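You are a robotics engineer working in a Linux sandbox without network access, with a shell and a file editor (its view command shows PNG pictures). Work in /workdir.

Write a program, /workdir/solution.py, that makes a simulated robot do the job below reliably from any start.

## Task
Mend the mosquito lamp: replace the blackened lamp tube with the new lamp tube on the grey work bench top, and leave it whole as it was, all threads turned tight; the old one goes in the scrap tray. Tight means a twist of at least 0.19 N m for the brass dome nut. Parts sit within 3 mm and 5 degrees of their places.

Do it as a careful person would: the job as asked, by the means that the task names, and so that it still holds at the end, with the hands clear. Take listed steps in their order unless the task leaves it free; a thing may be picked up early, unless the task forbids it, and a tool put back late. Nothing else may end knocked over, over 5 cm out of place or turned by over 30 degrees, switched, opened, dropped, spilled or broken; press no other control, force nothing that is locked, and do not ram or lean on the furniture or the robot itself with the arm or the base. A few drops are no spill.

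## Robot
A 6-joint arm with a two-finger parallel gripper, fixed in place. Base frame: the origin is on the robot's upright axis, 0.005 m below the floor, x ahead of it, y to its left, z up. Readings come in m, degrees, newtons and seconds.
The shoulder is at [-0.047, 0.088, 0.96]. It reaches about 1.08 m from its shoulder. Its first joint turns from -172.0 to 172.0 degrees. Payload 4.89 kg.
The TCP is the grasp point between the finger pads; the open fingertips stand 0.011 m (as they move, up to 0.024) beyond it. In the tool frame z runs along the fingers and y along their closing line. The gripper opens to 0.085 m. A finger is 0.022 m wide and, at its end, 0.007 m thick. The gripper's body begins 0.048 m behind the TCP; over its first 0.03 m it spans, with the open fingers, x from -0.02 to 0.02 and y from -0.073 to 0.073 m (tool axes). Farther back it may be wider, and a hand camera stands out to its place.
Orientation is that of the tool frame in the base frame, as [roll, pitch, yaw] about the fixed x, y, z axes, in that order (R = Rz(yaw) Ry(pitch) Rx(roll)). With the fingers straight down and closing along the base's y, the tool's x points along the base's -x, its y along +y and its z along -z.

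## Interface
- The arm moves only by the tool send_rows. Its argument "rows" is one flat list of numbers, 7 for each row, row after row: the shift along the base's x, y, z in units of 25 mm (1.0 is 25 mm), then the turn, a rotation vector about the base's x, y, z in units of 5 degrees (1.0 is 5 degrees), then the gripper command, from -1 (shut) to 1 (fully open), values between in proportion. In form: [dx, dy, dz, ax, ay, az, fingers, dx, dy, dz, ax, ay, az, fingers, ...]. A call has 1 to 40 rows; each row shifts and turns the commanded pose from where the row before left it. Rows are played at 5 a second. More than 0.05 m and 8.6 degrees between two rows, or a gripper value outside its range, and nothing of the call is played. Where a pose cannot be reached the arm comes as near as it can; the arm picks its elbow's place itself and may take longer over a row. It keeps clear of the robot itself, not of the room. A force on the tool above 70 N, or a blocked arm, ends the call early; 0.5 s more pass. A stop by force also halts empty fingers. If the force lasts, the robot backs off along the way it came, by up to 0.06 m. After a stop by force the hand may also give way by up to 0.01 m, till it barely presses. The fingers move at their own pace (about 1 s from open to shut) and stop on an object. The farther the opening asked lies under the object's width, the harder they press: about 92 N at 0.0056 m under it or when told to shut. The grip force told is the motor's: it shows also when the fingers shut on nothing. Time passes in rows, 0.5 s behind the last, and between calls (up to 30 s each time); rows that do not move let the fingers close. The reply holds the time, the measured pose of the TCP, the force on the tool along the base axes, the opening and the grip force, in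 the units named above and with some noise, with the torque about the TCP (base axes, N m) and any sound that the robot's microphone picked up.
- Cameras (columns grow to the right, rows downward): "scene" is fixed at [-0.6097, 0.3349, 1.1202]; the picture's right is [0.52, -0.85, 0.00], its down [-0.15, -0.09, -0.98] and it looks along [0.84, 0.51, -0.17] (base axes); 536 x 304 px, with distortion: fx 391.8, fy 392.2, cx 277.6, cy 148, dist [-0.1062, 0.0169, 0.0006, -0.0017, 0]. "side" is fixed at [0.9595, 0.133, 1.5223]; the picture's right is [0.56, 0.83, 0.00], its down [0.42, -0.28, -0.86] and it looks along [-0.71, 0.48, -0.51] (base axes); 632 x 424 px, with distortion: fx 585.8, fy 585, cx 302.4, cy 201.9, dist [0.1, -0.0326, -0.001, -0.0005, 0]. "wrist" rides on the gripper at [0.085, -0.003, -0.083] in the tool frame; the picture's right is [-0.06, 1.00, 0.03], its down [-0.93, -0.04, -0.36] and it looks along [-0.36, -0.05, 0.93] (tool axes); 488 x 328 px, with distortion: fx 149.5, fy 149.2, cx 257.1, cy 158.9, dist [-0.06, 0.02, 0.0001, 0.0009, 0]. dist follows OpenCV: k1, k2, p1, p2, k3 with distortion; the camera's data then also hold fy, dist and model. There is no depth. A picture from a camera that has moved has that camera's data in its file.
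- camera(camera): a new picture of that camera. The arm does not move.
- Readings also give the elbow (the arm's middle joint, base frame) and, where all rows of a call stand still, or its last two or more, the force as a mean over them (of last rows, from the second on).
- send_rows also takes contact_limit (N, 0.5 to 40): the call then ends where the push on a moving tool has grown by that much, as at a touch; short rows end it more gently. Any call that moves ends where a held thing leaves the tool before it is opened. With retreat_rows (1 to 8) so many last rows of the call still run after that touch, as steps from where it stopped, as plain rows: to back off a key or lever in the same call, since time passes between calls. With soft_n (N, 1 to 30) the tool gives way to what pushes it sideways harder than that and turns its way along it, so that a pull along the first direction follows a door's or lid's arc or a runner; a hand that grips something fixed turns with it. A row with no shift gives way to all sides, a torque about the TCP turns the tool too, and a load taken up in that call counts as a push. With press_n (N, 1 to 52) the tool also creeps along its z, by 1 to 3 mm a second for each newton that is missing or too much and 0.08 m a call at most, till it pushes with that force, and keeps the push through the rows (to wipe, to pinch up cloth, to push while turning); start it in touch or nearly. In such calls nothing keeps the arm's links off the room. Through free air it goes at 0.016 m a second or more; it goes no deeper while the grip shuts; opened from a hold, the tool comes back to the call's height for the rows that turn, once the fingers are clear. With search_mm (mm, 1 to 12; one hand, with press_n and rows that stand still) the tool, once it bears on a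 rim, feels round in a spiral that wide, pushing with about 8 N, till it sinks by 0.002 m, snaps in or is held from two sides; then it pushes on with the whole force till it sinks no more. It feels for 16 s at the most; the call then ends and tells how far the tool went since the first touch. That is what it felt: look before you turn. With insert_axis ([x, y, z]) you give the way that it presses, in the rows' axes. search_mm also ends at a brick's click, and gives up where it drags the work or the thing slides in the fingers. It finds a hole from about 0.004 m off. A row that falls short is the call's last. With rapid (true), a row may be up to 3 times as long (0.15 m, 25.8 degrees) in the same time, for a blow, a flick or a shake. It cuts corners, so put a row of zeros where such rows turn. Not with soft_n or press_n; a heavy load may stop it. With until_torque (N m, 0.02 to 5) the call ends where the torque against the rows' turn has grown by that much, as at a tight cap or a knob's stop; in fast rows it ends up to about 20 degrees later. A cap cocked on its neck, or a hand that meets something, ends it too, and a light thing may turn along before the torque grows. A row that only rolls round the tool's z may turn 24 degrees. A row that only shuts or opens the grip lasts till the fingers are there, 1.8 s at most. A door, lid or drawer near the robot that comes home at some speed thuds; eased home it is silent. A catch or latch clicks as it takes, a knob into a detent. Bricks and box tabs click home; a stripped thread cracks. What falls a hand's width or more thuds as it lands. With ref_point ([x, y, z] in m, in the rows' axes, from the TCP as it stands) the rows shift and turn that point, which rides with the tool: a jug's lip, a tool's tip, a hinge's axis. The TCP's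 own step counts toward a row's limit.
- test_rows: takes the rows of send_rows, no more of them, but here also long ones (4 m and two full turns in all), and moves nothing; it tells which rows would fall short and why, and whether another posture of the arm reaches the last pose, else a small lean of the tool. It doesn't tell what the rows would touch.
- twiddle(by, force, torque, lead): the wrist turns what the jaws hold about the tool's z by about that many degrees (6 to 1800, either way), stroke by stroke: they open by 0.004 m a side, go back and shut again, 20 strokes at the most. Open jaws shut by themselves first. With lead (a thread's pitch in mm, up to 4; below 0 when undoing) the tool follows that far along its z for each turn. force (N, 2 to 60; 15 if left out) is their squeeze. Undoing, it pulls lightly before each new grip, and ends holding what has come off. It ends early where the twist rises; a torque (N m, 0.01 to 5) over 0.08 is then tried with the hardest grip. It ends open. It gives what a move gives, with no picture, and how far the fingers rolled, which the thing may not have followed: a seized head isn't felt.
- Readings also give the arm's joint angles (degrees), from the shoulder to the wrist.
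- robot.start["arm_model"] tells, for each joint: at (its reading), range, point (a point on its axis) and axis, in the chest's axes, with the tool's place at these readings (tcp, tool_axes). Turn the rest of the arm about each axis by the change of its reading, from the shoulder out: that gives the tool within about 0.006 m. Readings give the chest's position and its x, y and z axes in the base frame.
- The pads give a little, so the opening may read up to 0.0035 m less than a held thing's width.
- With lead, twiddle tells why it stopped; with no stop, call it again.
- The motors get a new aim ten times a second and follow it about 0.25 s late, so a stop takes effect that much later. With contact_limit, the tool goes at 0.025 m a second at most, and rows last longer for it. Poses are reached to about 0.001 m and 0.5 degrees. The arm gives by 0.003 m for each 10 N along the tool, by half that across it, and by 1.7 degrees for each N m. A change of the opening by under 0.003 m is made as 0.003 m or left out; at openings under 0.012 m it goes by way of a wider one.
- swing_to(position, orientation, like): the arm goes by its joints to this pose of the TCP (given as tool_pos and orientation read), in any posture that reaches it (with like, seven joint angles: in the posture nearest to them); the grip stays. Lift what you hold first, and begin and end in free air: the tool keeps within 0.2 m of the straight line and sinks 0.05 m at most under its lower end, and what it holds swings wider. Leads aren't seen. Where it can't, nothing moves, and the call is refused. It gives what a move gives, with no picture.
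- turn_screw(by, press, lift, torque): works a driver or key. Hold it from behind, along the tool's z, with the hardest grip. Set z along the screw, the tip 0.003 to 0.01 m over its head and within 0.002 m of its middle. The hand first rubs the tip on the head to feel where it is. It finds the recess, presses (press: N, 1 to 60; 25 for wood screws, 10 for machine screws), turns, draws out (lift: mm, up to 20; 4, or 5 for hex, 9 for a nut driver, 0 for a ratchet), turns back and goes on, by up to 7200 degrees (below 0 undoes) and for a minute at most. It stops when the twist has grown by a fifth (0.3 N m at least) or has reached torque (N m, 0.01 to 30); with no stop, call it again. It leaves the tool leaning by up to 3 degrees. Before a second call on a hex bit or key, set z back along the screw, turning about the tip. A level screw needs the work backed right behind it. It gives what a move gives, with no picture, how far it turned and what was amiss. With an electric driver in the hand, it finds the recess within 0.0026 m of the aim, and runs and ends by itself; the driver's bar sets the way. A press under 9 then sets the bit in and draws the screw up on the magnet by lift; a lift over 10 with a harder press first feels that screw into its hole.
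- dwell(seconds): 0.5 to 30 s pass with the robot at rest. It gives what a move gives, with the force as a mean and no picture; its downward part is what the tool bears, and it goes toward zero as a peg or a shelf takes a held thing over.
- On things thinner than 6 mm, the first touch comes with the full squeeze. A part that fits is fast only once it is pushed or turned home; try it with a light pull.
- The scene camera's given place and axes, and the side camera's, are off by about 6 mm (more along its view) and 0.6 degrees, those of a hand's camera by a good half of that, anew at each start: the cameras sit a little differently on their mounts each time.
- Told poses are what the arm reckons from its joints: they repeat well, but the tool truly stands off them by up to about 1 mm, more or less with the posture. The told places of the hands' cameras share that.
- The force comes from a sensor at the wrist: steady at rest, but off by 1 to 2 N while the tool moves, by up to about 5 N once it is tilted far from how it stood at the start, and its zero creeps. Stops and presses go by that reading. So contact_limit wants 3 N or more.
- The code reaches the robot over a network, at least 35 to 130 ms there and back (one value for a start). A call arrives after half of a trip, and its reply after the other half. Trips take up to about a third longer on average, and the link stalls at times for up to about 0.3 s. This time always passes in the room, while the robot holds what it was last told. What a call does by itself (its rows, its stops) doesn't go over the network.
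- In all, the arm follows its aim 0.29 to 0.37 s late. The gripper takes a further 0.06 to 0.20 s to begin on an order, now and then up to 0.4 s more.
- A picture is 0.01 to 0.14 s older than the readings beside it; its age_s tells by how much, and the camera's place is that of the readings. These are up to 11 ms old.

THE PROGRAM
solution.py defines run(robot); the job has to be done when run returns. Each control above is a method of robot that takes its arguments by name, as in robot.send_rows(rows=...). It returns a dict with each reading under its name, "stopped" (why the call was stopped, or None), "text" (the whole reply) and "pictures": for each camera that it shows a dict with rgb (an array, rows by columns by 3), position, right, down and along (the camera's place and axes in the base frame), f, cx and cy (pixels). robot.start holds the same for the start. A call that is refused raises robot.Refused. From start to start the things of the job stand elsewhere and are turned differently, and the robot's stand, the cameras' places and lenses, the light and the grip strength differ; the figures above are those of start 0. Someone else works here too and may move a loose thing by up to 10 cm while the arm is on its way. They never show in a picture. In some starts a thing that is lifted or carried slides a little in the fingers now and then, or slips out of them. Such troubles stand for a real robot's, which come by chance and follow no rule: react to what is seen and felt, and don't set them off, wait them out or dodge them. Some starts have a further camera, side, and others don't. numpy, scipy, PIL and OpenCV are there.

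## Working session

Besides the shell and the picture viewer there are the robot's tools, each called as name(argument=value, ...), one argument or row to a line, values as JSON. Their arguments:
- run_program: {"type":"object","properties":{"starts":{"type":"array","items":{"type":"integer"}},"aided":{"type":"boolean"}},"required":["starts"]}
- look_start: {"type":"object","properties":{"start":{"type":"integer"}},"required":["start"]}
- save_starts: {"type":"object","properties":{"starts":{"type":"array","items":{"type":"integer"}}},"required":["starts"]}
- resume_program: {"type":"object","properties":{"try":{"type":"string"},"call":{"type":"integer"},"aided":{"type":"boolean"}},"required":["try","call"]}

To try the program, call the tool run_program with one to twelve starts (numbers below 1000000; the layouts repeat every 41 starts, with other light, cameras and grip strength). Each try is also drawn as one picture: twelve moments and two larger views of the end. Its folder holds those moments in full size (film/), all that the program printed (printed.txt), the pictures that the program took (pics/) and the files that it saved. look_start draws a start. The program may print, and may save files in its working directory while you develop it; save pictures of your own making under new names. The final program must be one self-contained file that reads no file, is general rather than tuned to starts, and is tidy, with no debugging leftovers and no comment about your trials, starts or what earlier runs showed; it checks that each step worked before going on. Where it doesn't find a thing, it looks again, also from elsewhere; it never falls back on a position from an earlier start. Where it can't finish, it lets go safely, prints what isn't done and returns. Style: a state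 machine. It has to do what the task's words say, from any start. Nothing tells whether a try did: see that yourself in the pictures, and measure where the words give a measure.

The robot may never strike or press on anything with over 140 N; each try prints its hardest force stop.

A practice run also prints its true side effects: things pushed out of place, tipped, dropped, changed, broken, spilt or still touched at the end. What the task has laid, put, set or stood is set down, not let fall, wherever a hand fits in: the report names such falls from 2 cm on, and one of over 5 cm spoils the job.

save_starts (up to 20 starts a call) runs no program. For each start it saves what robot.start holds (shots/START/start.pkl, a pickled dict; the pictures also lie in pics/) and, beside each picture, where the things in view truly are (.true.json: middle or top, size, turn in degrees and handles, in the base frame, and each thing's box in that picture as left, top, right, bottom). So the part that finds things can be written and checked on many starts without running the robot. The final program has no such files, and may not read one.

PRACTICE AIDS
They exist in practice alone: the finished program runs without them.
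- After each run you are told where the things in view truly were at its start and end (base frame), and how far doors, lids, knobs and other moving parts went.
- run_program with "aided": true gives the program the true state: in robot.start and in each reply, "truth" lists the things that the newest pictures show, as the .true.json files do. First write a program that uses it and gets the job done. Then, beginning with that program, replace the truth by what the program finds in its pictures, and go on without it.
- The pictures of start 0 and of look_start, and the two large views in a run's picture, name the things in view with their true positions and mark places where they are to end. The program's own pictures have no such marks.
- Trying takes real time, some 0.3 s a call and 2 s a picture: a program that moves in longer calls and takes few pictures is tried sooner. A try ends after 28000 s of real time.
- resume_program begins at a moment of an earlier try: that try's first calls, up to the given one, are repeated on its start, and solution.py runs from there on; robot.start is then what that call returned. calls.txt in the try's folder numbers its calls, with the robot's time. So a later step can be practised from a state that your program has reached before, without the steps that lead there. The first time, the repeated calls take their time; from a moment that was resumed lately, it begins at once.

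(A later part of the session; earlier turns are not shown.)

View /workdir/v/a.png

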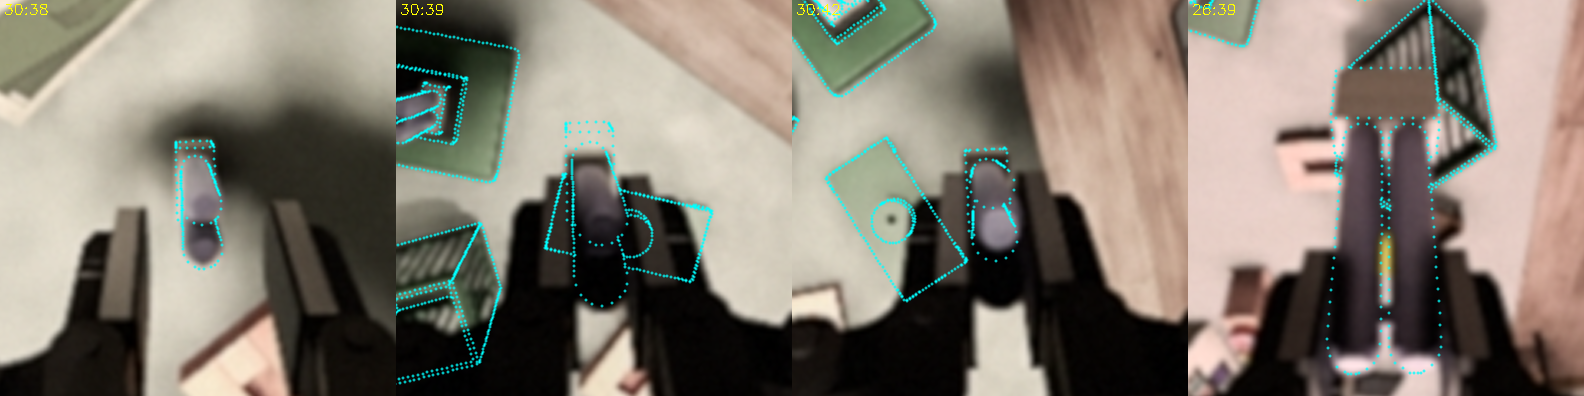

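```bash
cd /workdir && wc -l src/*.py && cat src/a_head.py src/b_arm.py
```

```text
   92 src/a_head.py
  174 src/b_arm.py
   91 src/c_shapes.py
   90 src/d_things.py
  115 src/e_view.py
  121 src/f_fit.py
  158 src/g_search.py
  207 src/h_scene.py
  265 src/i_hand.py
  364 src/j_job.py
 1677 total
"""Mend the mosquito lamp: take off nut, roof and cage, swap the blackened tube, build it up again."""
from collections import Counter
from dataclasses import dataclass, field, replace
from functools import lru_cache

import cv2
import numpy as np
from scipy import ndimage
from scipy.spatial import ConvexHull, cKDTree
from scipy.spatial.transform import Rotation

UP = np.array([0.0, 0.0, 1.0])


class Trouble(Exception):
    """A step did not work."""


def heading(degrees):
    return np.array([np.cos(np.radians(degrees)), np.sin(np.radians(degrees)), 0.0])


def bearing(vector):
    return float(np.degrees(np.arctan2(vector[1], vector[0])))


def wrap(degrees, period=360.0):
    return (degrees + period / 2) % period - period / 2


def turn(vector):
    """Rotation matrix of a rotation vector in degrees."""
    return cv2.Rodrigues(np.radians(np.asarray(vector, float)))[0]


def turn_vector(matrix):
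    return Rotation.from_matrix(matrix).as_rotvec(degrees=True)


def unit(vector):
    return vector / np.maximum(np.linalg.norm(vector, axis=-1, keepdims=True), 1e-12)


def flat(vector):
    return np.array([vector[0], vector[1], 0.0])


def span(vector):
    """Length of a vector's level part."""
    return float(np.hypot(vector[0], vector[1]))


@dataclass
class Pose:
    p: np.ndarray
    R: np.ndarray

    def __matmul__(self, other):
        return Pose(self.p + self.R @ other.p, self.R @ other.R)

    def inverse(self):
        return Pose(-self.R.T @ self.p, self.R.T)

    def apply(self, points):
        return np.asarray(points, float) @ self.R.T + self.p

    def shifted(self, by):
        return Pose(self.p + by, self.R)

    def turned(self, vector, about):
        rotation = turn(vector)
        return Pose(about + rotation @ (self.p - about), rotation @ self.R)

    def at_height(self, z):
        return Pose(flat(self.p) + z * UP, self.R)

    @property
    def yaw(self):
        return bearing(self.R[:, 0])

    @property
    def tilt(self):
        return float(np.degrees(np.arccos(np.clip(self.R[2, 2], -1, 1))))


def upright(position, yaw):
    return Pose(np.array(position, float), turn(yaw * UP))


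def downward(position, yaw, pitch=0.0):
    """Tool pose with the fingers down and the camera toward yaw; pitch above 0 raises the camera."""
    return Pose(np.array(position, float), turn(yaw * UP) @ turn([180, 0, 0]) @ turn([0, pitch, 0]))


# ---------------------------------------------------------------- the arm

class Reach:
    """Closed-form reach of the arm, from the joint model given at the start."""

    SPARE = 0.01

    def __init__(self, start):
        model = start["arm_model"]
        point = np.array(model["point"]) + np.array(start["chest position"])
        axis = np.array(model["axis"])
        tcp = np.array(model["tcp"]) + np.array(start["chest position"])
        self.shoulder = point[0]
        self.hand = float((tcp - point[5]) @ axis[6])
        wrist = tcp - self.hand * axis[6]
        self.aside = float((wrist - point[0]) @ axis[1])
        self.ahead = abs(float((wrist - point[4]) @ axis[5]))
        links = np.diff(point[[1, 3, 4]], axis=0)
        self.length = float(np.linalg.norm(np.cross(links, axis[1]), axis=1).sum())
        self.roll_limit = min(abs(limit) for limit in model["range"][6])

    def outward(self, position):
        """Bearing of the arm's plane when the wrist is at this position."""
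        offset = position - self.shoulder
        return bearing(offset) - np.degrees(np.arcsin(min(1.0, self.aside / max(span(offset), 1e-6))))

    def posture(self, pose):
        """The reach to spare (m) and the last joint's angle (degrees) at a tool pose."""
        wrist = pose.p - self.hand * pose.R[:, 2]
        across = heading(self.outward(wrist) + 90)
        out = unit(np.cross(pose.R[:, 2], across))
        stretch = np.linalg.norm(np.cross(wrist - self.ahead * out - self.shoulder, across))
        roll = np.degrees(np.arctan2(np.cross(-out, pose.R[:, 0]) @ pose.R[:, 2], -out @ pose.R[:, 0]))
        return min(self.length - stretch, stretch - 0.28), float(roll)

    def allows(self, pose):
        slack, roll = self.posture(pose)
        return slack >= self.SPARE + 0.002 and abs(roll) <= self.roll_limit - 12

    def radius(self, z):
        """How far from the shoulder the tool reaches with ease at a height, its fingers down."""
        level = np.sqrt((self.length - 2 * self.SPARE) ** 2 - (z + self.hand - self.shoulder[2]) ** 2)
        return float(np.hypot(level + self.ahead, self.aside))

    def pulled_in(self, pose):
        """The nearest pose toward the robot that is within reach."""
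        offset = flat(pose.p - self.shoulder)
        return pose.shifted(min(0.0, self.radius(pose.p[2]) - span(offset)) * unit(offset))

    def leaned(self, pose, pivot):
        """The pose, leaned toward the robot about a point of the tool as far as the reach needs it."""
        point = pose.apply(pivot)
        axis = np.cross(UP, unit(flat(self.shoulder - point)))
        leaning = (pose.turned(angle * axis, point) for angle in np.arange(0, 40, 0.5))
        return next((choice for choice in leaning if self.posture(choice)[0] >= self.SPARE), pose)


class Arm:
    """Moves the tool to poses and keeps track of the commanded one."""

    FULL_GAP = 0.085
    GIVE = np.array([0.00015, 0.00015, 0.0003])

    def __init__(self, robot):
        self.robot = robot
        self.reading = robot.start
        self.reach = Reach(robot.start)
        self.aim = self.pose
        self.opening = self.gap
        self.pivot = np.zeros(3)

    @property
    def pose(self):
        angles = Rotation.from_euler("xyz", self.reading["orientation"], degrees=True)
        return Pose(np.array(self.reading["tool_pos"]), angles.as_matrix())

    @property
    def gap(self):
        return self.reading["finger_gap"]

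    @property
    def squeeze(self):
        return self.reading["grasp_force"]

    @property
    def force(self):
        return np.array(self.reading.get("mean force", self.reading["contact_force"]))

    @property
    def twist(self):
        return self.reading["torque"][2]

    def facing_out(self, position):
        """The tool yaw that has the camera on the robot's side and the last joint in mid range."""
        return self.reach.outward(position) + 180

    def _split(self, pose):
        """A tool orientation as a lean and a yaw that is unwrapped to suit the last joint."""
        axis = np.cross(-UP, pose.R[:, 2])
        lean = unit(axis) * np.degrees(np.arctan2(np.linalg.norm(axis), -pose.R[2, 2]))
        middle = self.facing_out(pose.p - self.reach.hand * pose.R[:, 2]) - self.reach.posture(pose)[1]
        return lean, middle + wrap(bearing((turn(-lean) @ pose.R)[:, 0]) - middle)

    def _between(self, first, last, step, swing):
        (lean0, yaw0), (lean1, yaw1) = self._split(first), self._split(last)
        angle = np.linalg.norm(lean1 - lean0) + abs(yaw1 - yaw0)
        count = int(np.ceil(max(1, np.linalg.norm(last.p - first.p) / step, angle / swing) - 1e-6))
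        return [Pose(first.p + k * (last.p - first.p),
                     turn(lean0 + k * (lean1 - lean0)) @ downward(UP, yaw0 + k * (yaw1 - yaw0)).R)
                for k in np.arange(1, count + 1) / count]

    def _play(self, poses, **options):
        """Sends a row for each pose. Returns why the arm stopped, or None."""
        fingers = float(np.clip(2 * self.opening / self.FULL_GAP - 1, -1, 1))
        for begin in range(0, len(poses), 40):
            rows, last = [], self.aim
            for pose in poses[begin:begin + 40]:
                rows += [*((pose.p - last.p) / 0.025), *(turn_vector(pose.R @ last.R.T) / 5), fingers]
                last = pose
            self.reading = self.robot.send_rows(rows=[float(value) for value in rows], **options)
            self.aim = last
            if self.reading["stopped"]:
                break
        self._track()
        return self.reading["stopped"]

    def _track(self):
        """Corrects the idea of the commanded pose where the robot has changed it by itself."""
        pose = self.pose
        if self.reading["stopped"]:
            self.aim = pose.shifted(-self.GIVE * self.force)
        elif np.linalg.norm(self.force) < 1.5 + 5 * span(pose.R[:, 2]):
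            miss, twist = pose.p - self.aim.p, turn_vector(pose.R @ self.aim.R.T)
            self.aim = Pose(self.aim.p + miss - 0.9 * np.clip(miss, -0.001, 0.001),
                            turn(twist - 0.9 * np.clip(twist, -0.5, 0.5)) @ self.aim.R)

    def move(self, *goals, step=0.03, swing=8.0, rest=0, **options):
        """Goes through the goals in straight lines. Returns why the arm stopped, or None."""
        poses = [self.aim]
        for first, last in zip((self.aim,) + goals, goals):
            for pose in self._between(first, last, step, swing):
                poses += self._between(poses[-1], self.reach.leaned(pose, self.pivot), 1.5 * step, 8.2)
        return self._play(poses[1:] + poses[-1:] * rest, **options)

    def nudge(self, by, **options):
        return self.move(self.aim.shifted(by), **options)

    def settle(self, goal):
        """Goes to a nearby pose and trims away what the pivot misses it by."""
        self.move(goal, step=0.005, rest=1)
        for _ in range(3):
            miss = flat(goal.apply(self.pivot) - self.pose.apply(self.pivot))
            if span(miss) > 0.0004:
                self.nudge(0.8 * miss, rest=1)

    def roll(self, degrees, swing, **options):
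        """Turns the tool about its own axis, anticlockwise as seen from above."""
        count = int(np.ceil(abs(degrees) / swing))
        return self._play([Pose(self.aim.p, self.aim.R @ turn(-degrees * (k + 1) / count * UP))
                           for k in range(count)], **options)

    def press(self, **options):
        """Presses lightly downward, and goes on as far as that takes the tool."""
        self._play([self.aim] * 8, press_n=4, insert_axis=[0.0, 0.0, -1.0], **options)
        self.aim = self.pose.shifted(-self.GIVE * self.force)

    def fingers(self, opening):
        self.opening = float(np.clip(opening, 0.0, self.FULL_GAP))
        self.wait()

    def wait(self):
        self._play([self.aim] * 2)
```

```bash
cd /workdir && cat src/i_hand.py
```

```text
# ---------------------------------------------------------------- handling

SQUEEZE = 0.004         # how far the opening is set under a held thing's width
LEEWAY = 0.016          # how far the opening is set over the width of a thing to be taken
PAD_MIDDLE = 0.009      # from the fingertips to the middle of the grip
FEELING = {"step": 0.001, "contact_limit": 3}
WARY = {"step": 0.005, "contact_limit": 6}


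def best(options, complaint):
    """The choice with the highest mark among (mark, choice) pairs."""
    if not options:
        raise Trouble(complaint)
    return max(options, key=lambda option: option[0])[1]


def grip_pose(thing, grip, yaw, pitch=0.0):
    pads = downward(thing.to_world((grip.tips + PAD_MIDDLE) * UP), thing.pose.yaw + yaw, pitch)
    return pads.shifted((PAD_MIDDLE - fingertip(grip.width)) * pads.R[:, 2])


class Hand:
    """Takes things, carries them and puts them down."""

    def __init__(self, arm, scene):
        self.arm, self.scene = arm, scene
        self.held = None
        self.hold = None

    def tool_for(self, pose):
        """The tool pose that puts the held thing at a pose."""
        return pose @ self.hold.inverse()

    def _holding(self, thing, pose):
        self.held, self.hold = thing, self.arm.pose.inverse() @ pose
        self.arm.pivot = self.hold.p
        thing.pose = pose

    def check_grip(self):
        if self.held:
            self.held.pose = self.arm.pose @ self.hold
            if self.arm.squeeze < 3:
                raise Trouble(f"the {self.held.name} slipped out")

    def move(self, *goals, **options):
        """A move that is to meet nothing."""
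        stopped = self.arm.move(*goals, **options)
        self.check_grip()
        if stopped:
            raise Trouble("the hand met something on its way")

    def touch(self, depth):
        """Feels downward. Returns whether something was met."""
        stopped = self.arm.nudge(-depth * UP, **FEELING)
        self.check_grip()
        return bool(stopped)

    def raised(self, pose, height=HEADROOM):
        """The pose, raised till the fingers and what they hold are at least so high over the bench."""
        low = pose.apply(fingertip(self.arm.opening) * UP)[2]
        if self.held:
            low = min(low, self.held.at(pose @ self.hold).corners[:, 2].min())
        return pose.shifted(max(0.0, self.scene.level + height - low) * UP)

    def go_over(self, pose):
        self.move(self.raised(self.arm.aim), self.raised(pose), step=0.02 if self.held else 0.03, rest=2)

    def grips(self, thing, grip, pitches=(0,), goals=()):
        """Marked tool poses for taking a thing such that, if goals are given, it can be put at one of them."""
        allows = self.arm.reach.allows
        poses = [(pitch, grip_pose(thing, grip, yaw, pitch)) for yaw in grip.yaws for pitch in pitches]
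        return [(self.scene.comfort(pose, grip.width + LEEWAY, thing) - 0.0003 * abs(pitch), (grip, pose))
                for pitch, pose in poses
                if allows(pose) and (not goals or any(allows(goal @ thing.pose.inverse() @ pose) for goal in goals))]

    def close_on(self, thing, width):
        """Shuts the fingers on a thing, which thereby comes to lie midway between them."""
        self.arm.fingers(width - SQUEEZE)
        if self.arm.squeeze < 6 or abs(self.arm.gap - width) > 0.003:
            raise Trouble(f"the fingers did not find the {thing.name}")
        across = unit(flat(self.arm.pose.R[:, 1]))
        pads = self.arm.pose.apply((fingertip(width) - PAD_MIDDLE) * UP)
        return thing.pose.shifted(across * (across @ (pads - thing.pose.p)))

    def take(self, thing, grips):
        arm, scene = self.arm, self.scene
        grip, pose = best(grips, f"the {thing.name} is out of reach")
        width = grip.width * scene.scale
        arm.opening = width + LEEWAY
        self.go_over(pose)
        self.move(self.raised(pose, thing.corners[:, 2].max() - scene.level + 0.02), rest=1, **WARY)
        view, believed = scene.look(), thing.pose
        if thing in scene.mounted:
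            scene.track_lamp(view)
        else:
            seen = scene.confirm(thing, view, within=0.007)
            thing.pose = seen.turned(np.clip(wrap(believed.yaw - seen.yaw) / 2, -1, 1) * UP, seen.p)
        pose = thing.pose @ believed.inverse() @ pose
        self.move(pose.at_height(arm.aim.p[2]))
        self.move(pose, step=0.002, contact_limit=4)
        arm.settle(pose)
        pose = self.close_on(thing, width)
        if thing.solids is not TUBE:
            arm.fingers(width - 2 * SQUEEZE)
        if not self.lift(thing, pose, pull=8):
            raise Trouble(f"the {thing.name} does not come free")

    def lift(self, thing, pose, pull):
        """Lifts the gripped thing unless that takes more than a given pull. Returns whether it came free."""
        arm, start = self.arm, self.arm.aim
        hold = arm.pose.inverse() @ pose
        if (arm.nudge(0.008 * UP, step=0.001, contact_limit=pull) or arm.force[2] < -pull
                or arm.nudge(0.027 * UP, step=0.003, contact_limit=pull)):
            arm.move(start, step=0.002)
            return False
        self.scene.mounted.discard(thing)
        self._holding(thing, arm.pose @ hold)
        self.check_grip()
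        return True

    def study(self):
        """Looks at the held thing, and takes it into account if it has slid in the fingers."""
        view, thing = self.scene.look(), self.held
        others = self.scene.others(thing)
        pads = self.arm.pose @ upright((fingertip(self.arm.gap) - PAD_MIDDLE) * UP, 0)
        spin = 25.0 * (thing.solids in (TUBE, ROOF))
        steady = fit(thing, [view], np.array([0.001, 0, 0.001, 0, 0.2, spin, 0, 0, 0]), others, (3, 2, 2, 2), pads)
        doubt = np.array([0.0015, 0.0003, 0.006, 0.5, 8.0, spin, 0, 0, 0])
        fits = [fit(thing.at(thing.pose.shifted(-sag * UP)), [view], doubt, others, (8, 6, 4, 3, 2, 2), pads)
                for sag in np.arange(0, 0.04, 0.006)]
        found = max([steady] + fits, key=lambda fitted: agreement(fitted, [view], others) + 0.1 * (fitted is steady))
        spun = thing.at(thing.pose @ upright(0 * UP, (thing.pose.inverse() @ found.pose).yaw))
        slid = np.linalg.norm(found.corners - spun.corners, axis=1).mean() > 0.0025
        self._holding(thing, found.pose if slid else spun.pose)
        return view

    def let_go(self):
        """Opens the fingers and draws the hand up."""
        arm = self.arm
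        self.held, arm.pivot = None, np.zeros(3)
        if arm.force[2] > 2:
            arm.nudge(arm.GIVE[2] * (arm.force[2] - 1) * UP)
        arm.fingers(arm.gap + LEEWAY)
        back = arm.aim.shifted(-0.035 * arm.aim.R[:, 2])
        arm.move(back, self.raised(back), step=0.015, rest=2)

    def put_down_anyhow(self):
        """Lowers what is held till something bears it, and lets go."""
        if self.held and self.arm.squeeze > 3:
            self.arm.nudge(-(self.arm.pose.p[2] - self.scene.level) * UP, step=0.002, contact_limit=3)
        self.let_go()

    def parking_place(self):
        arm, scene, thing = self.arm, self.scene, self.held
        options = []
        for mark, pose in scene.free_places(thing, scene.others(thing)):
            mark += scene.prospects(thing.at(pose), thing)
            for goal in (pose, pose @ upright(0 * UP, 180)):
                if arm.reach.allows(self.tool_for(goal)):
                    options.append((mark + scene.comfort(self.tool_for(goal), arm.gap + LEEWAY, thing), goal))
        return best(options, f"there is no room for the {thing.name}")

    def set_down(self):
        """Stands the held thing on a free place of the bench."""
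        scene, thing, goal = self.scene, self.held, self.parking_place()
        self.go_over(self.tool_for(goal))
        if scene.bench.looks_taken(thing.at(goal), self.study(), scene.others()):
            scene.bench.rule_out(thing.at(goal))
            raise Trouble(f"something stands where the {thing.name} was to go")
        self.move(self.tool_for(goal).shifted(0.02 * UP), **WARY)
        met = self.touch(0.035)
        if thing.pose.p[2] > scene.level + 0.004:
            self.study()
        if not met or thing.pose.p[2] > scene.level + 0.007:
            scene.bench.rule_out(thing)
            raise Trouble(f"the {thing.name} did not come to rest on the bench")
        thing.pose = upright(scene.under(thing.pose.p), thing.pose.yaw)
        self.let_go()
        thing.pose = scene.confirm(thing, scene.look(), within=0.007)

    def work_in(self, home):
        """Presses the held part down, feeling round wherever it catches. Returns whether it came below a height."""
        arm, part = self.arm, self.held
        for _ in range(5):
            arm.press()
            self.check_grip()
            caught = part.pose.p[2]
            if caught < home:
                self.study()
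                return part.pose.p[2] < home
            arm.press(search_mm=3)
            self.check_grip()
            if part.pose.p[2] > caught - 0.0015:
                break
        return False

    def mount(self, yaws, seating):
        """Lowers the held part into its seat, at the yaw that has the camera outward and the wrist in mid range."""
        arm, scene, part = self.arm, self.scene, self.held
        outward = unit(flat(scene.seat(part).p - scene.base.pose.p))
        tools = {yaw: self.tool_for(scene.seat(part, yaw)) for yaw in yaws}
        yaw = best([(200 * outward @ tool.R[:, 0] - abs(arm.reach.posture(tool)[1]), yaw)
                    for yaw, tool in tools.items() if arm.reach.allows(tool)],
                   f"the seat of the {part.name} is out of reach")
        for twist in (0, 0, 2, -2):
            self.go_over(tools[yaw])
            scene.track_lamp(self.study())
            goal = scene.seat(part, yaw + twist)
            self.move(self.tool_for(goal).at_height(arm.aim.p[2]))
            self.move(self.tool_for(goal).shifted((seating.depth + 0.015) * UP), rest=1, **WARY)
            self.study()
            arm.settle(self.tool_for(goal).shifted((seating.depth + 0.003) * UP))
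            if self.touch(seating.depth + 0.011) and self.work_in(goal.p[2] + seating.home):
                break
            self.lift(part, part.pose, pull=8)
        else:
            raise Trouble(f"the {part.name} did not go into its seat")
        scene.mounted.add(part)
        self.let_go()
        view = scene.look()
        scene.track_lamp(view)
        scene.confirm(part, view)

    def laying_path(self, along, side):
        """Tool poses that tip the held tube over its foot into the tray while it swivels between the pads."""
        tray, scale = self.scene.tray, self.scene.scale
        floor = tray.pose.p + TRAY_FLOOR * UP
        pads = (fingertip(self.arm.gap) - PAD_MIDDLE) * UP
        lever, half = self.hold.inverse().apply(pads)[2], TUBE_LENGTH * scale / 2
        path = []
        for tilt in np.arange(25.0, 91.0, 2.5):
            edge = floor + np.interp(tilt, (25, 50, 72), (0.005 - half, 0.008 - half, -half)) * along
            axis = np.sin(np.radians(tilt)) * along + np.cos(np.radians(tilt)) * UP
            spot = edge + lever * axis + FOOT_HALF[0] * np.cross(axis, np.cross(UP, along))
            pose = downward(spot, bearing(side * along), -side * np.interp(tilt, (25, 70), (25, 0)))
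            if spot[2] > floor[2] + PAD_MIDDLE + 0.003:
                path.append(pose.shifted(-pose.R @ pads))
        return path

    def lay_in_tray(self):
        arm, scene, tube = self.arm, self.scene, self.held
        pads = (fingertip(arm.gap) - PAD_MIDDLE) * UP
        options = []
        for along in (scene.tray.pose.R[:, 0], -scene.tray.pose.R[:, 0]):
            for side in (1, -1):
                path = self.laying_path(along, side)
                slack, roll = np.transpose([arm.reach.posture(pose) for pose in path])
                if abs(roll).max() < arm.reach.roll_limit - 20:
                    room = min(scene.comfort(pose, arm.gap, tube, scene.tray) for pose in path[::4] + path[-1:])
                    options.append((room + min(slack.min() - 0.02, 0), (along, side)))
        along, side = best(options, "the scrap tray is out of reach")
        self.go_over(self.laying_path(along, side)[0])
        scene.tray.pose = scene.confirm(scene.tray, self.study(), within=0.015)
        path = self.laying_path(along, side)
        inside = path[0].shifted(0.015 * along + 0.012 * UP)
        self.move(inside.shifted(0.04 * UP), inside, path[0].shifted(0.012 * UP), **WARY)
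        if not self.touch(0.03) or arm.pose.p[2] > path[0].p[2] + 0.012:
            raise Trouble("the blackened tube did not reach the floor of the tray")
        self.hold = self.hold.shifted((arm.pose.p[2] - path[0].p[2]) / -path[0].R[2, 2] * UP)
        arm.pivot = pads
        arm.move(*self.laying_path(along, side), contact_limit=20)
        tube.pose = resting(tube, scene.tray.pose.p + TRAY_FLOOR * UP, bearing(along), (0, 90, 0)).pose
        self.let_go()
```

```bash
cd /workdir && cat src/j_job.py
```

```text
# ---------------------------------------------------------------- the nut

STROKE = 270.0          # degrees that the wrist turns the nut in one go
SNUG = 0.1              # N m
TIGHT = 0.3             # N m, aimed at
TIGHT_ENOUGH = 0.23     # N m, the 0.19 asked for and a margin for the sensor


class Wrench:
    """Turns the nut on its rod. Every grip on it also tells where the lamp's axis is."""

    def __init__(self, arm, scene, hand):
        self.arm, self.scene, self.hand = arm, scene, hand

    @property
    def rise(self):
        return self.scene.seats[self.scene.nut][2] - NUT_SEAT

    def set_rise(self, rise):
        self.scene.seats[self.scene.nut] = (NUT_SEAT + np.clip(rise, 0, THREAD)) * UP
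        self.scene.place_lamp(self.scene.base.pose)

    def pose(self, turned):
        """The tool pose at the nut, with the fingertips well clear of the roof."""
        scene = self.scene
        tips = scene.base.to_world(NUT_SEAT * UP) + max(0.007, self.rise + NUT_GRIP.tips) * UP
        return downward(tips + fingertip(NUT_WIDTH) * UP, self.arm.facing_out(tips) + turned)

    def approach(self, turned):
        self.arm.opening = NUT_WIDTH + LEEWAY
        self.hand.go_over(self.pose(turned))
        self.scene.track_lamp(self.scene.look())
        self.hand.move(self.pose(turned), step=0.002, contact_limit=4)

    def grip(self, turned):
        arm = self.arm
        if arm.opening < NUT_WIDTH:
            arm.fingers(NUT_WIDTH + LEEWAY)
        self.hand.move(Pose(self.pose(turned).p, arm.aim.R), step=0.005)
        swing = turned + arm.reach.posture(arm.aim)[1]
        if abs(swing) > 10:
            arm.roll(swing, 23)
        arm.settle(self.pose(turned))
        self.hand.close_on(self.scene.nut, NUT_WIDTH * self.scene.scale)
        self.feel_axis()

    def feel_axis(self):
        across, base = unit(flat(self.arm.pose.R[:, 1])), self.scene.base.pose
        self.scene.place_lamp(base.shifted(across * (across @ (self.arm.pose.p - base.p))))

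    def bear_down(self, newtons):
        self.hand.move(self.arm.aim.shifted((self.arm.force[2] - newtons) * self.arm.GIVE[2] * UP), step=0.002, rest=2)

    def centre(self):
        self.approach(45)
        self.grip(45)
        self.grip(-45)

    def undo(self):
        """Unscrews the nut and lifts it off."""
        arm, scene = self.arm, self.scene
        self.centre()
        arm.fingers(0.0)
        self.bear_down(15)
        arm.roll(30, 4)
        self.bear_down(0)
        for _ in range(14):
            self.grip(-STROKE / 2)
            self.bear_down(2)
            arm.roll(STROKE, 15)
            self.feel_axis()
            self.set_rise(self.rise + LEAD * STROKE / 360)
            if self.rise > 0.75 * THREAD and self.comes_off():
                return
        raise Trouble("the nut does not come off")

    def comes_off(self):
        self.arm.wait()
        self.bear_down(0)
        if not self.hand.lift(self.scene.nut, self.scene.nut.pose, pull=4):
            return False
        self.set_rise(THREAD)
        return True

    def run_down(self):
        """Turns the nut on till it is snug. Returns whether it has come all the way down to the roof."""
        arm, early_stops = self.arm, 0
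        self.centre()
        for _ in range(14):
            self.grip(STROKE / 2)
            self.bear_down(8)
            stopped = arm.roll(-STROKE, 8, until_torque=SNUG)
            self.feel_axis()
            self.set_rise(self.rise - LEAD * (STROKE / 2 + arm.reach.posture(arm.pose)[1]) / 360)
            if stopped and self.rise < THREAD / 3:
                return True
            early_stops += bool(stopped)
            if early_stops > 1:
                break
        return False

    def steady_twist(self):
        readings = []
        for _ in range(3):
            self.arm.wait()
            readings.append(self.arm.twist)
        return float(np.median(readings))

    def tighten(self, twist, press):
        """Turns the snug nut on up to a twist, bearing down to keep the lamp still. Returns whether it bore that."""
        arm = self.arm
        self.centre()
        arm.fingers(0.0)
        at_rest = np.clip(self.steady_twist(), -0.1, 0.1)
        self.bear_down(press)
        self.bear_down(press)
        stopped = arm.roll(-18, 2, until_torque=float(twist - at_rest))
        self.hand.let_go()
        return bool(stopped)


# ---------------------------------------------------------------- the job

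class Repair:
    """The state machine. Each state does one step, checks it and returns the next state."""

    TRIES = 6

    def __init__(self, robot):
        self.arm = Arm(robot)
        self.scene = Scene(self.arm)
        self.hand = Hand(self.arm, self.scene)
        self.wrench = Wrench(self.arm, self.scene, self.hand)
        self.views = []
        self.scrapped = False
        self.twist = 0.0
        self.step_back = {self.measure_lamp: self.find_lamp, self.tighten_nut: self.run_nut_down}

    def run(self):
        state, upset, failures = self.find_lamp, False, Counter()
        while state:
            try:
                if upset:
                    self.recover()
                state, upset = state(), False
            except (Trouble, self.arm.robot.Refused) as trouble:
                print(f"{state.__name__}: {trouble}")
                failures[state] += 1
                if failures[state] >= self.TRIES:
                    self.give_up()
                    return
                state, upset = self.step_back.get(state, state), True

    def recover(self):
        """Brings about what every state starts from: an empty hand over things whose places are known."""
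        scene, hand, thing = self.scene, self.hand, self.hand.held
        self.arm.wait()
        if thing and self.arm.squeeze > 3 and hand.lift(thing, self.arm.pose @ hand.hold, pull=10):
            hand.set_down()
        else:
            hand.let_go()
            if thing:
                thing.pose = upright(scene.under(thing.pose.p), thing.pose.yaw)
                scene.locate(thing)
        if scene.bench:
            scene.locate(scene.base)

    def give_up(self):
        scene = self.scene
        undone = [f"the {part.name} is not on the lamp"
                  for part in (scene.new_tube, scene.cage, scene.roof, scene.nut) if part not in scene.mounted]
        if not self.scrapped:
            undone.append("the blackened tube is not in the scrap tray")
        if self.twist < TIGHT_ENOUGH:
            undone.append("the dome nut is not tightened")
        print("Not done: " + "; ".join(undone or ["the last check of the lamp"]))
        self.hand.put_down_anyhow()

    def find_lamp(self):
        """Sweeps the camera over the bench, then circles the likeliest place till that stays the likeliest."""
        scene = self.scene
        ahead, views = bearing(self.arm.robot.start["tool_pos"]), []
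        for bearings in ((-36, -12, 12, 36), (60, 85), (-60, -85)):
            views += [scene.look_from(0.7 * heading(ahead + aside), OVERVIEW + 0.06) for aside in bearings]
            middle = scene.under(0.76 * heading(ahead + np.mean(bearings)))
            scene.calibration.grey = bench_grey(views, lattice(middle, 0.55, 0, 0.01).reshape(-1, 3))
            lamp = scene.likeliest_lamp(views, middle)
            for _ in range(3 if lamp else 0):
                spot = scene.under(lamp.middle)
                self.views = scene.wide_views(spot, 0.2) + views
                lamp = scene.likeliest_lamp(self.views, spot) or lamp
                if span(lamp.middle - spot) < 0.1 and credit(lamp, self.views) > 0.8 * CREDIBLE:
                    scene.level = lamp.pose.p[2]
                    scene.place_lamp(lamp.pose, lamp.size)
                    return self.measure_lamp
        raise Trouble("the lamp is not to be found")

    def measure_lamp(self):
        """Views from all sides give the lamp's place and size and the camera's mount; a touch gives the height."""
        arm, scene, hand = self.arm, self.scene, self.hand
        close = scene.close_views(scene.base.pose.p, (-135, -45, 45, 135))
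        lamp, searches = scene.lamp, (16, 12, 10, 8, 6, 4, 3, 2, 2)
        for views in (close[1:3], close):
            lamp = fit(lamp, self.views[:6] + views, leeway(lift=0.01, size=0.04), searches=searches, calibrate=True)
        if min(credit(lamp, [view]) for view in close) < 0.7 * CREDIBLE:
            scene.calibration.mount = np.zeros(6)
            raise Trouble("the lamp is not where it was seen")
        scene.level = lamp.pose.p[2]
        scene.place_lamp(lamp.pose, lamp.size + 0.006)

        arm.opening = 0.045
        plate = scene.roof.to_world(PLATE[1] * UP) + fingertip(arm.opening) * UP
        facing = arm.facing_out(plate)
        pose = downward(plate, facing + wrap(lamp.pose.yaw + 90 - facing, 180))
        hand.go_over(pose)
        scene.confirm(scene.base, scene.look())
        hand.move(pose.shifted(0.024 * UP), **WARY)
        if not hand.touch(0.046):
            raise Trouble("the fingers did not find the lamp's roof")
        error = (arm.pose.p[2] - plate[2]) * UP
        hand.move(hand.raised(pose))
        scene.calibration.mount[:3] += close[0].told.R.T @ error
        scene.level += error[2]
        scene.place_lamp(lamp.pose.shifted(error))
        self.views += close
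        return self.survey_bench

    def survey_bench(self):
        """Finds the new tube, the tray and the free room on the bench."""
        scene, centre = self.scene, self.scene.base.pose.p
        views, self.views = self.views or scene.wide_views(centre, 0.3) + scene.wide_views(centre, 0.12), []
        scene.calibration.grey = bench_grey(views, lattice(centre, 0.16, 0, 0.005).reshape(-1, 3))
        for thing in (scene.tray, scene.new_tube):
            found = guesses(thing, views, centre, 0.45, others=scene.others(thing), count=1)
            if not found:
                raise Trouble(f"the {thing.name} is not to be seen")
            thing.pose = found[0].pose
            scene.locate(thing)
        scene.bench = Bench(views, centre, scene.others())
        return self.remove_nut

    def remove_nut(self):
        if self.scene.nut in self.scene.mounted:
            self.wrench.undo()
            self.hand.set_down()
        return self.remove_roof

    def remove(self, part, grip):
        if part in self.scene.mounted:
            self.hand.take(part, self.hand.grips(part, grip))
            self.hand.set_down()

    def remove_roof(self):
        self.remove(self.scene.roof, ROOF_GRIP)
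        return self.remove_cage

    def remove_cage(self):
        self.remove(self.scene.cage, CAGE_GRIP)
        return self.tell_tubes_apart

    def tell_tubes_apart(self):
        """The blackened tube is the one whose glass is much darker just over the foot than higher up."""
        scene = self.scene
        sockets = [np.array([side * SOCKET_X, 0, BASE_TOP + 0.0005]) for side in (1, -1)]
        broadside = wrap(scene.base.pose.yaw + 90 - self.arm.facing_out(scene.base.pose.p), 180)
        views = []
        for turns, back in (((-20, 20), 0.07), ((-50, 0, 50), 0.12)):
            views += scene.close_views(scene.base.pose.p, broadside + np.array(turns), back)
            scene.track_lamp(views[-1])
            soot = [np.mean([sootiness(view, scene.base, socket) for view in views]) for socket in sockets]
            if abs(soot[0] - soot[1]) > 0.3:
                bad, good = sockets if soot[0] > soot[1] else sockets[::-1]
                scene.seats.update({scene.old_tube: bad, scene.new_tube: bad, scene.sound_tube: good})
                scene.mounted |= {scene.old_tube, scene.sound_tube}
                scene.place_lamp(scene.base.pose)
                return self.scrap_old_tube
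        raise Trouble("neither tube looks blackened")

    def scrap_old_tube(self):
        scene, hand, tube = self.scene, self.hand, self.scene.old_tube
        covered = scene.tray_cover() > 0.06
        if tube not in scene.mounted:
            self.scrapped = covered
            if self.scrapped:
                return self.fit_new_tube
            scene.locate(tube)
        hand.take(tube, hand.grips(tube, TUBE_GRIP))
        hand.lay_in_tray()
        return self.scrap_old_tube

    def refit(self, part, grip, seating, yaws=(0,)):
        self.hand.take(part, self.hand.grips(part, grip, goals=[self.scene.seat(part, yaw) for yaw in yaws]))
        self.hand.mount(yaws, seating)

    def fit_new_tube(self):
        scene, hand, tube = self.scene, self.hand, self.scene.new_tube
        scene.locate(tube)
        if tube not in scene.mounted and max((mark for mark, _ in hand.grips(tube, TUBE_GRIP)), default=-1) < -0.005:
            pitches = range(-35, 36, 5)
            hand.take(tube, hand.grips(tube, TUBE_GRIP, pitches) + hand.grips(tube, TUBE_PINCH, pitches))
            hand.set_down()
            scene.locate(tube)
        if tube not in scene.mounted:
            self.refit(tube, TUBE_GRIP, TUBE_SEATING, (0, 180))
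        return self.fit_cage

    def fit_cage(self):
        self.scene.locate(self.scene.cage)
        if self.scene.cage not in self.scene.mounted:
            self.refit(self.scene.cage, CAGE_GRIP, CAGE_SEATING)
        return self.fit_roof

    def fit_roof(self):
        self.scene.locate(self.scene.roof)
        if self.scene.roof not in self.scene.mounted:
            self.refit(self.scene.roof, ROOF_GRIP, ROOF_SEATING)
        return self.fit_nut

    def fit_nut(self):
        self.scene.locate(self.scene.nut)
        if self.scene.nut not in self.scene.mounted:
            self.refit(self.scene.nut, NUT_GRIP, NUT_SEATING, range(0, 360, 30))
        return self.run_nut_down

    def run_nut_down(self):
        """A nut that binds on its way down, or never takes, is taken off again and put on anew."""
        if self.scene.nut not in self.scene.mounted:
            return self.fit_nut
        home = self.wrench.run_down()
        self.hand.let_go()
        if not home:
            self.wrench.undo()
            raise Trouble("the nut does not run down its thread")
        return self.tighten_nut

    def tighten_nut(self):
        """The nut has to bear the twist twice. If the lamp turns along, the hand bears down harder."""
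        scene, press, borne = self.scene, 16.0, []
        for twist in (TIGHT, TIGHT, TIGHT, TIGHT_ENOUGH, TIGHT_ENOUGH):
            yaw = scene.base.pose.yaw
            if self.wrench.tighten(twist, press):
                borne.append(twist)
            scene.locate(scene.base)
            if len(borne) == 2:
                self.twist = min(borne)
                return self.inspect
            if abs(wrap(scene.base.pose.yaw - yaw)) > 3:
                press = min(press + 12, 40)
        raise Trouble("the nut does not get tight")

    def inspect(self):
        scene = self.scene
        view = scene.look()
        for part in (scene.roof, scene.nut):
            scene.confirm(part, view)
        self.hand.move(self.hand.raised(self.arm.aim, OVERVIEW))
        print(f"The lamp is mended; its nut took a twist of {self.twist:.2f} N m.")
        return None


def run(robot):
    Repair(robot).run()
```

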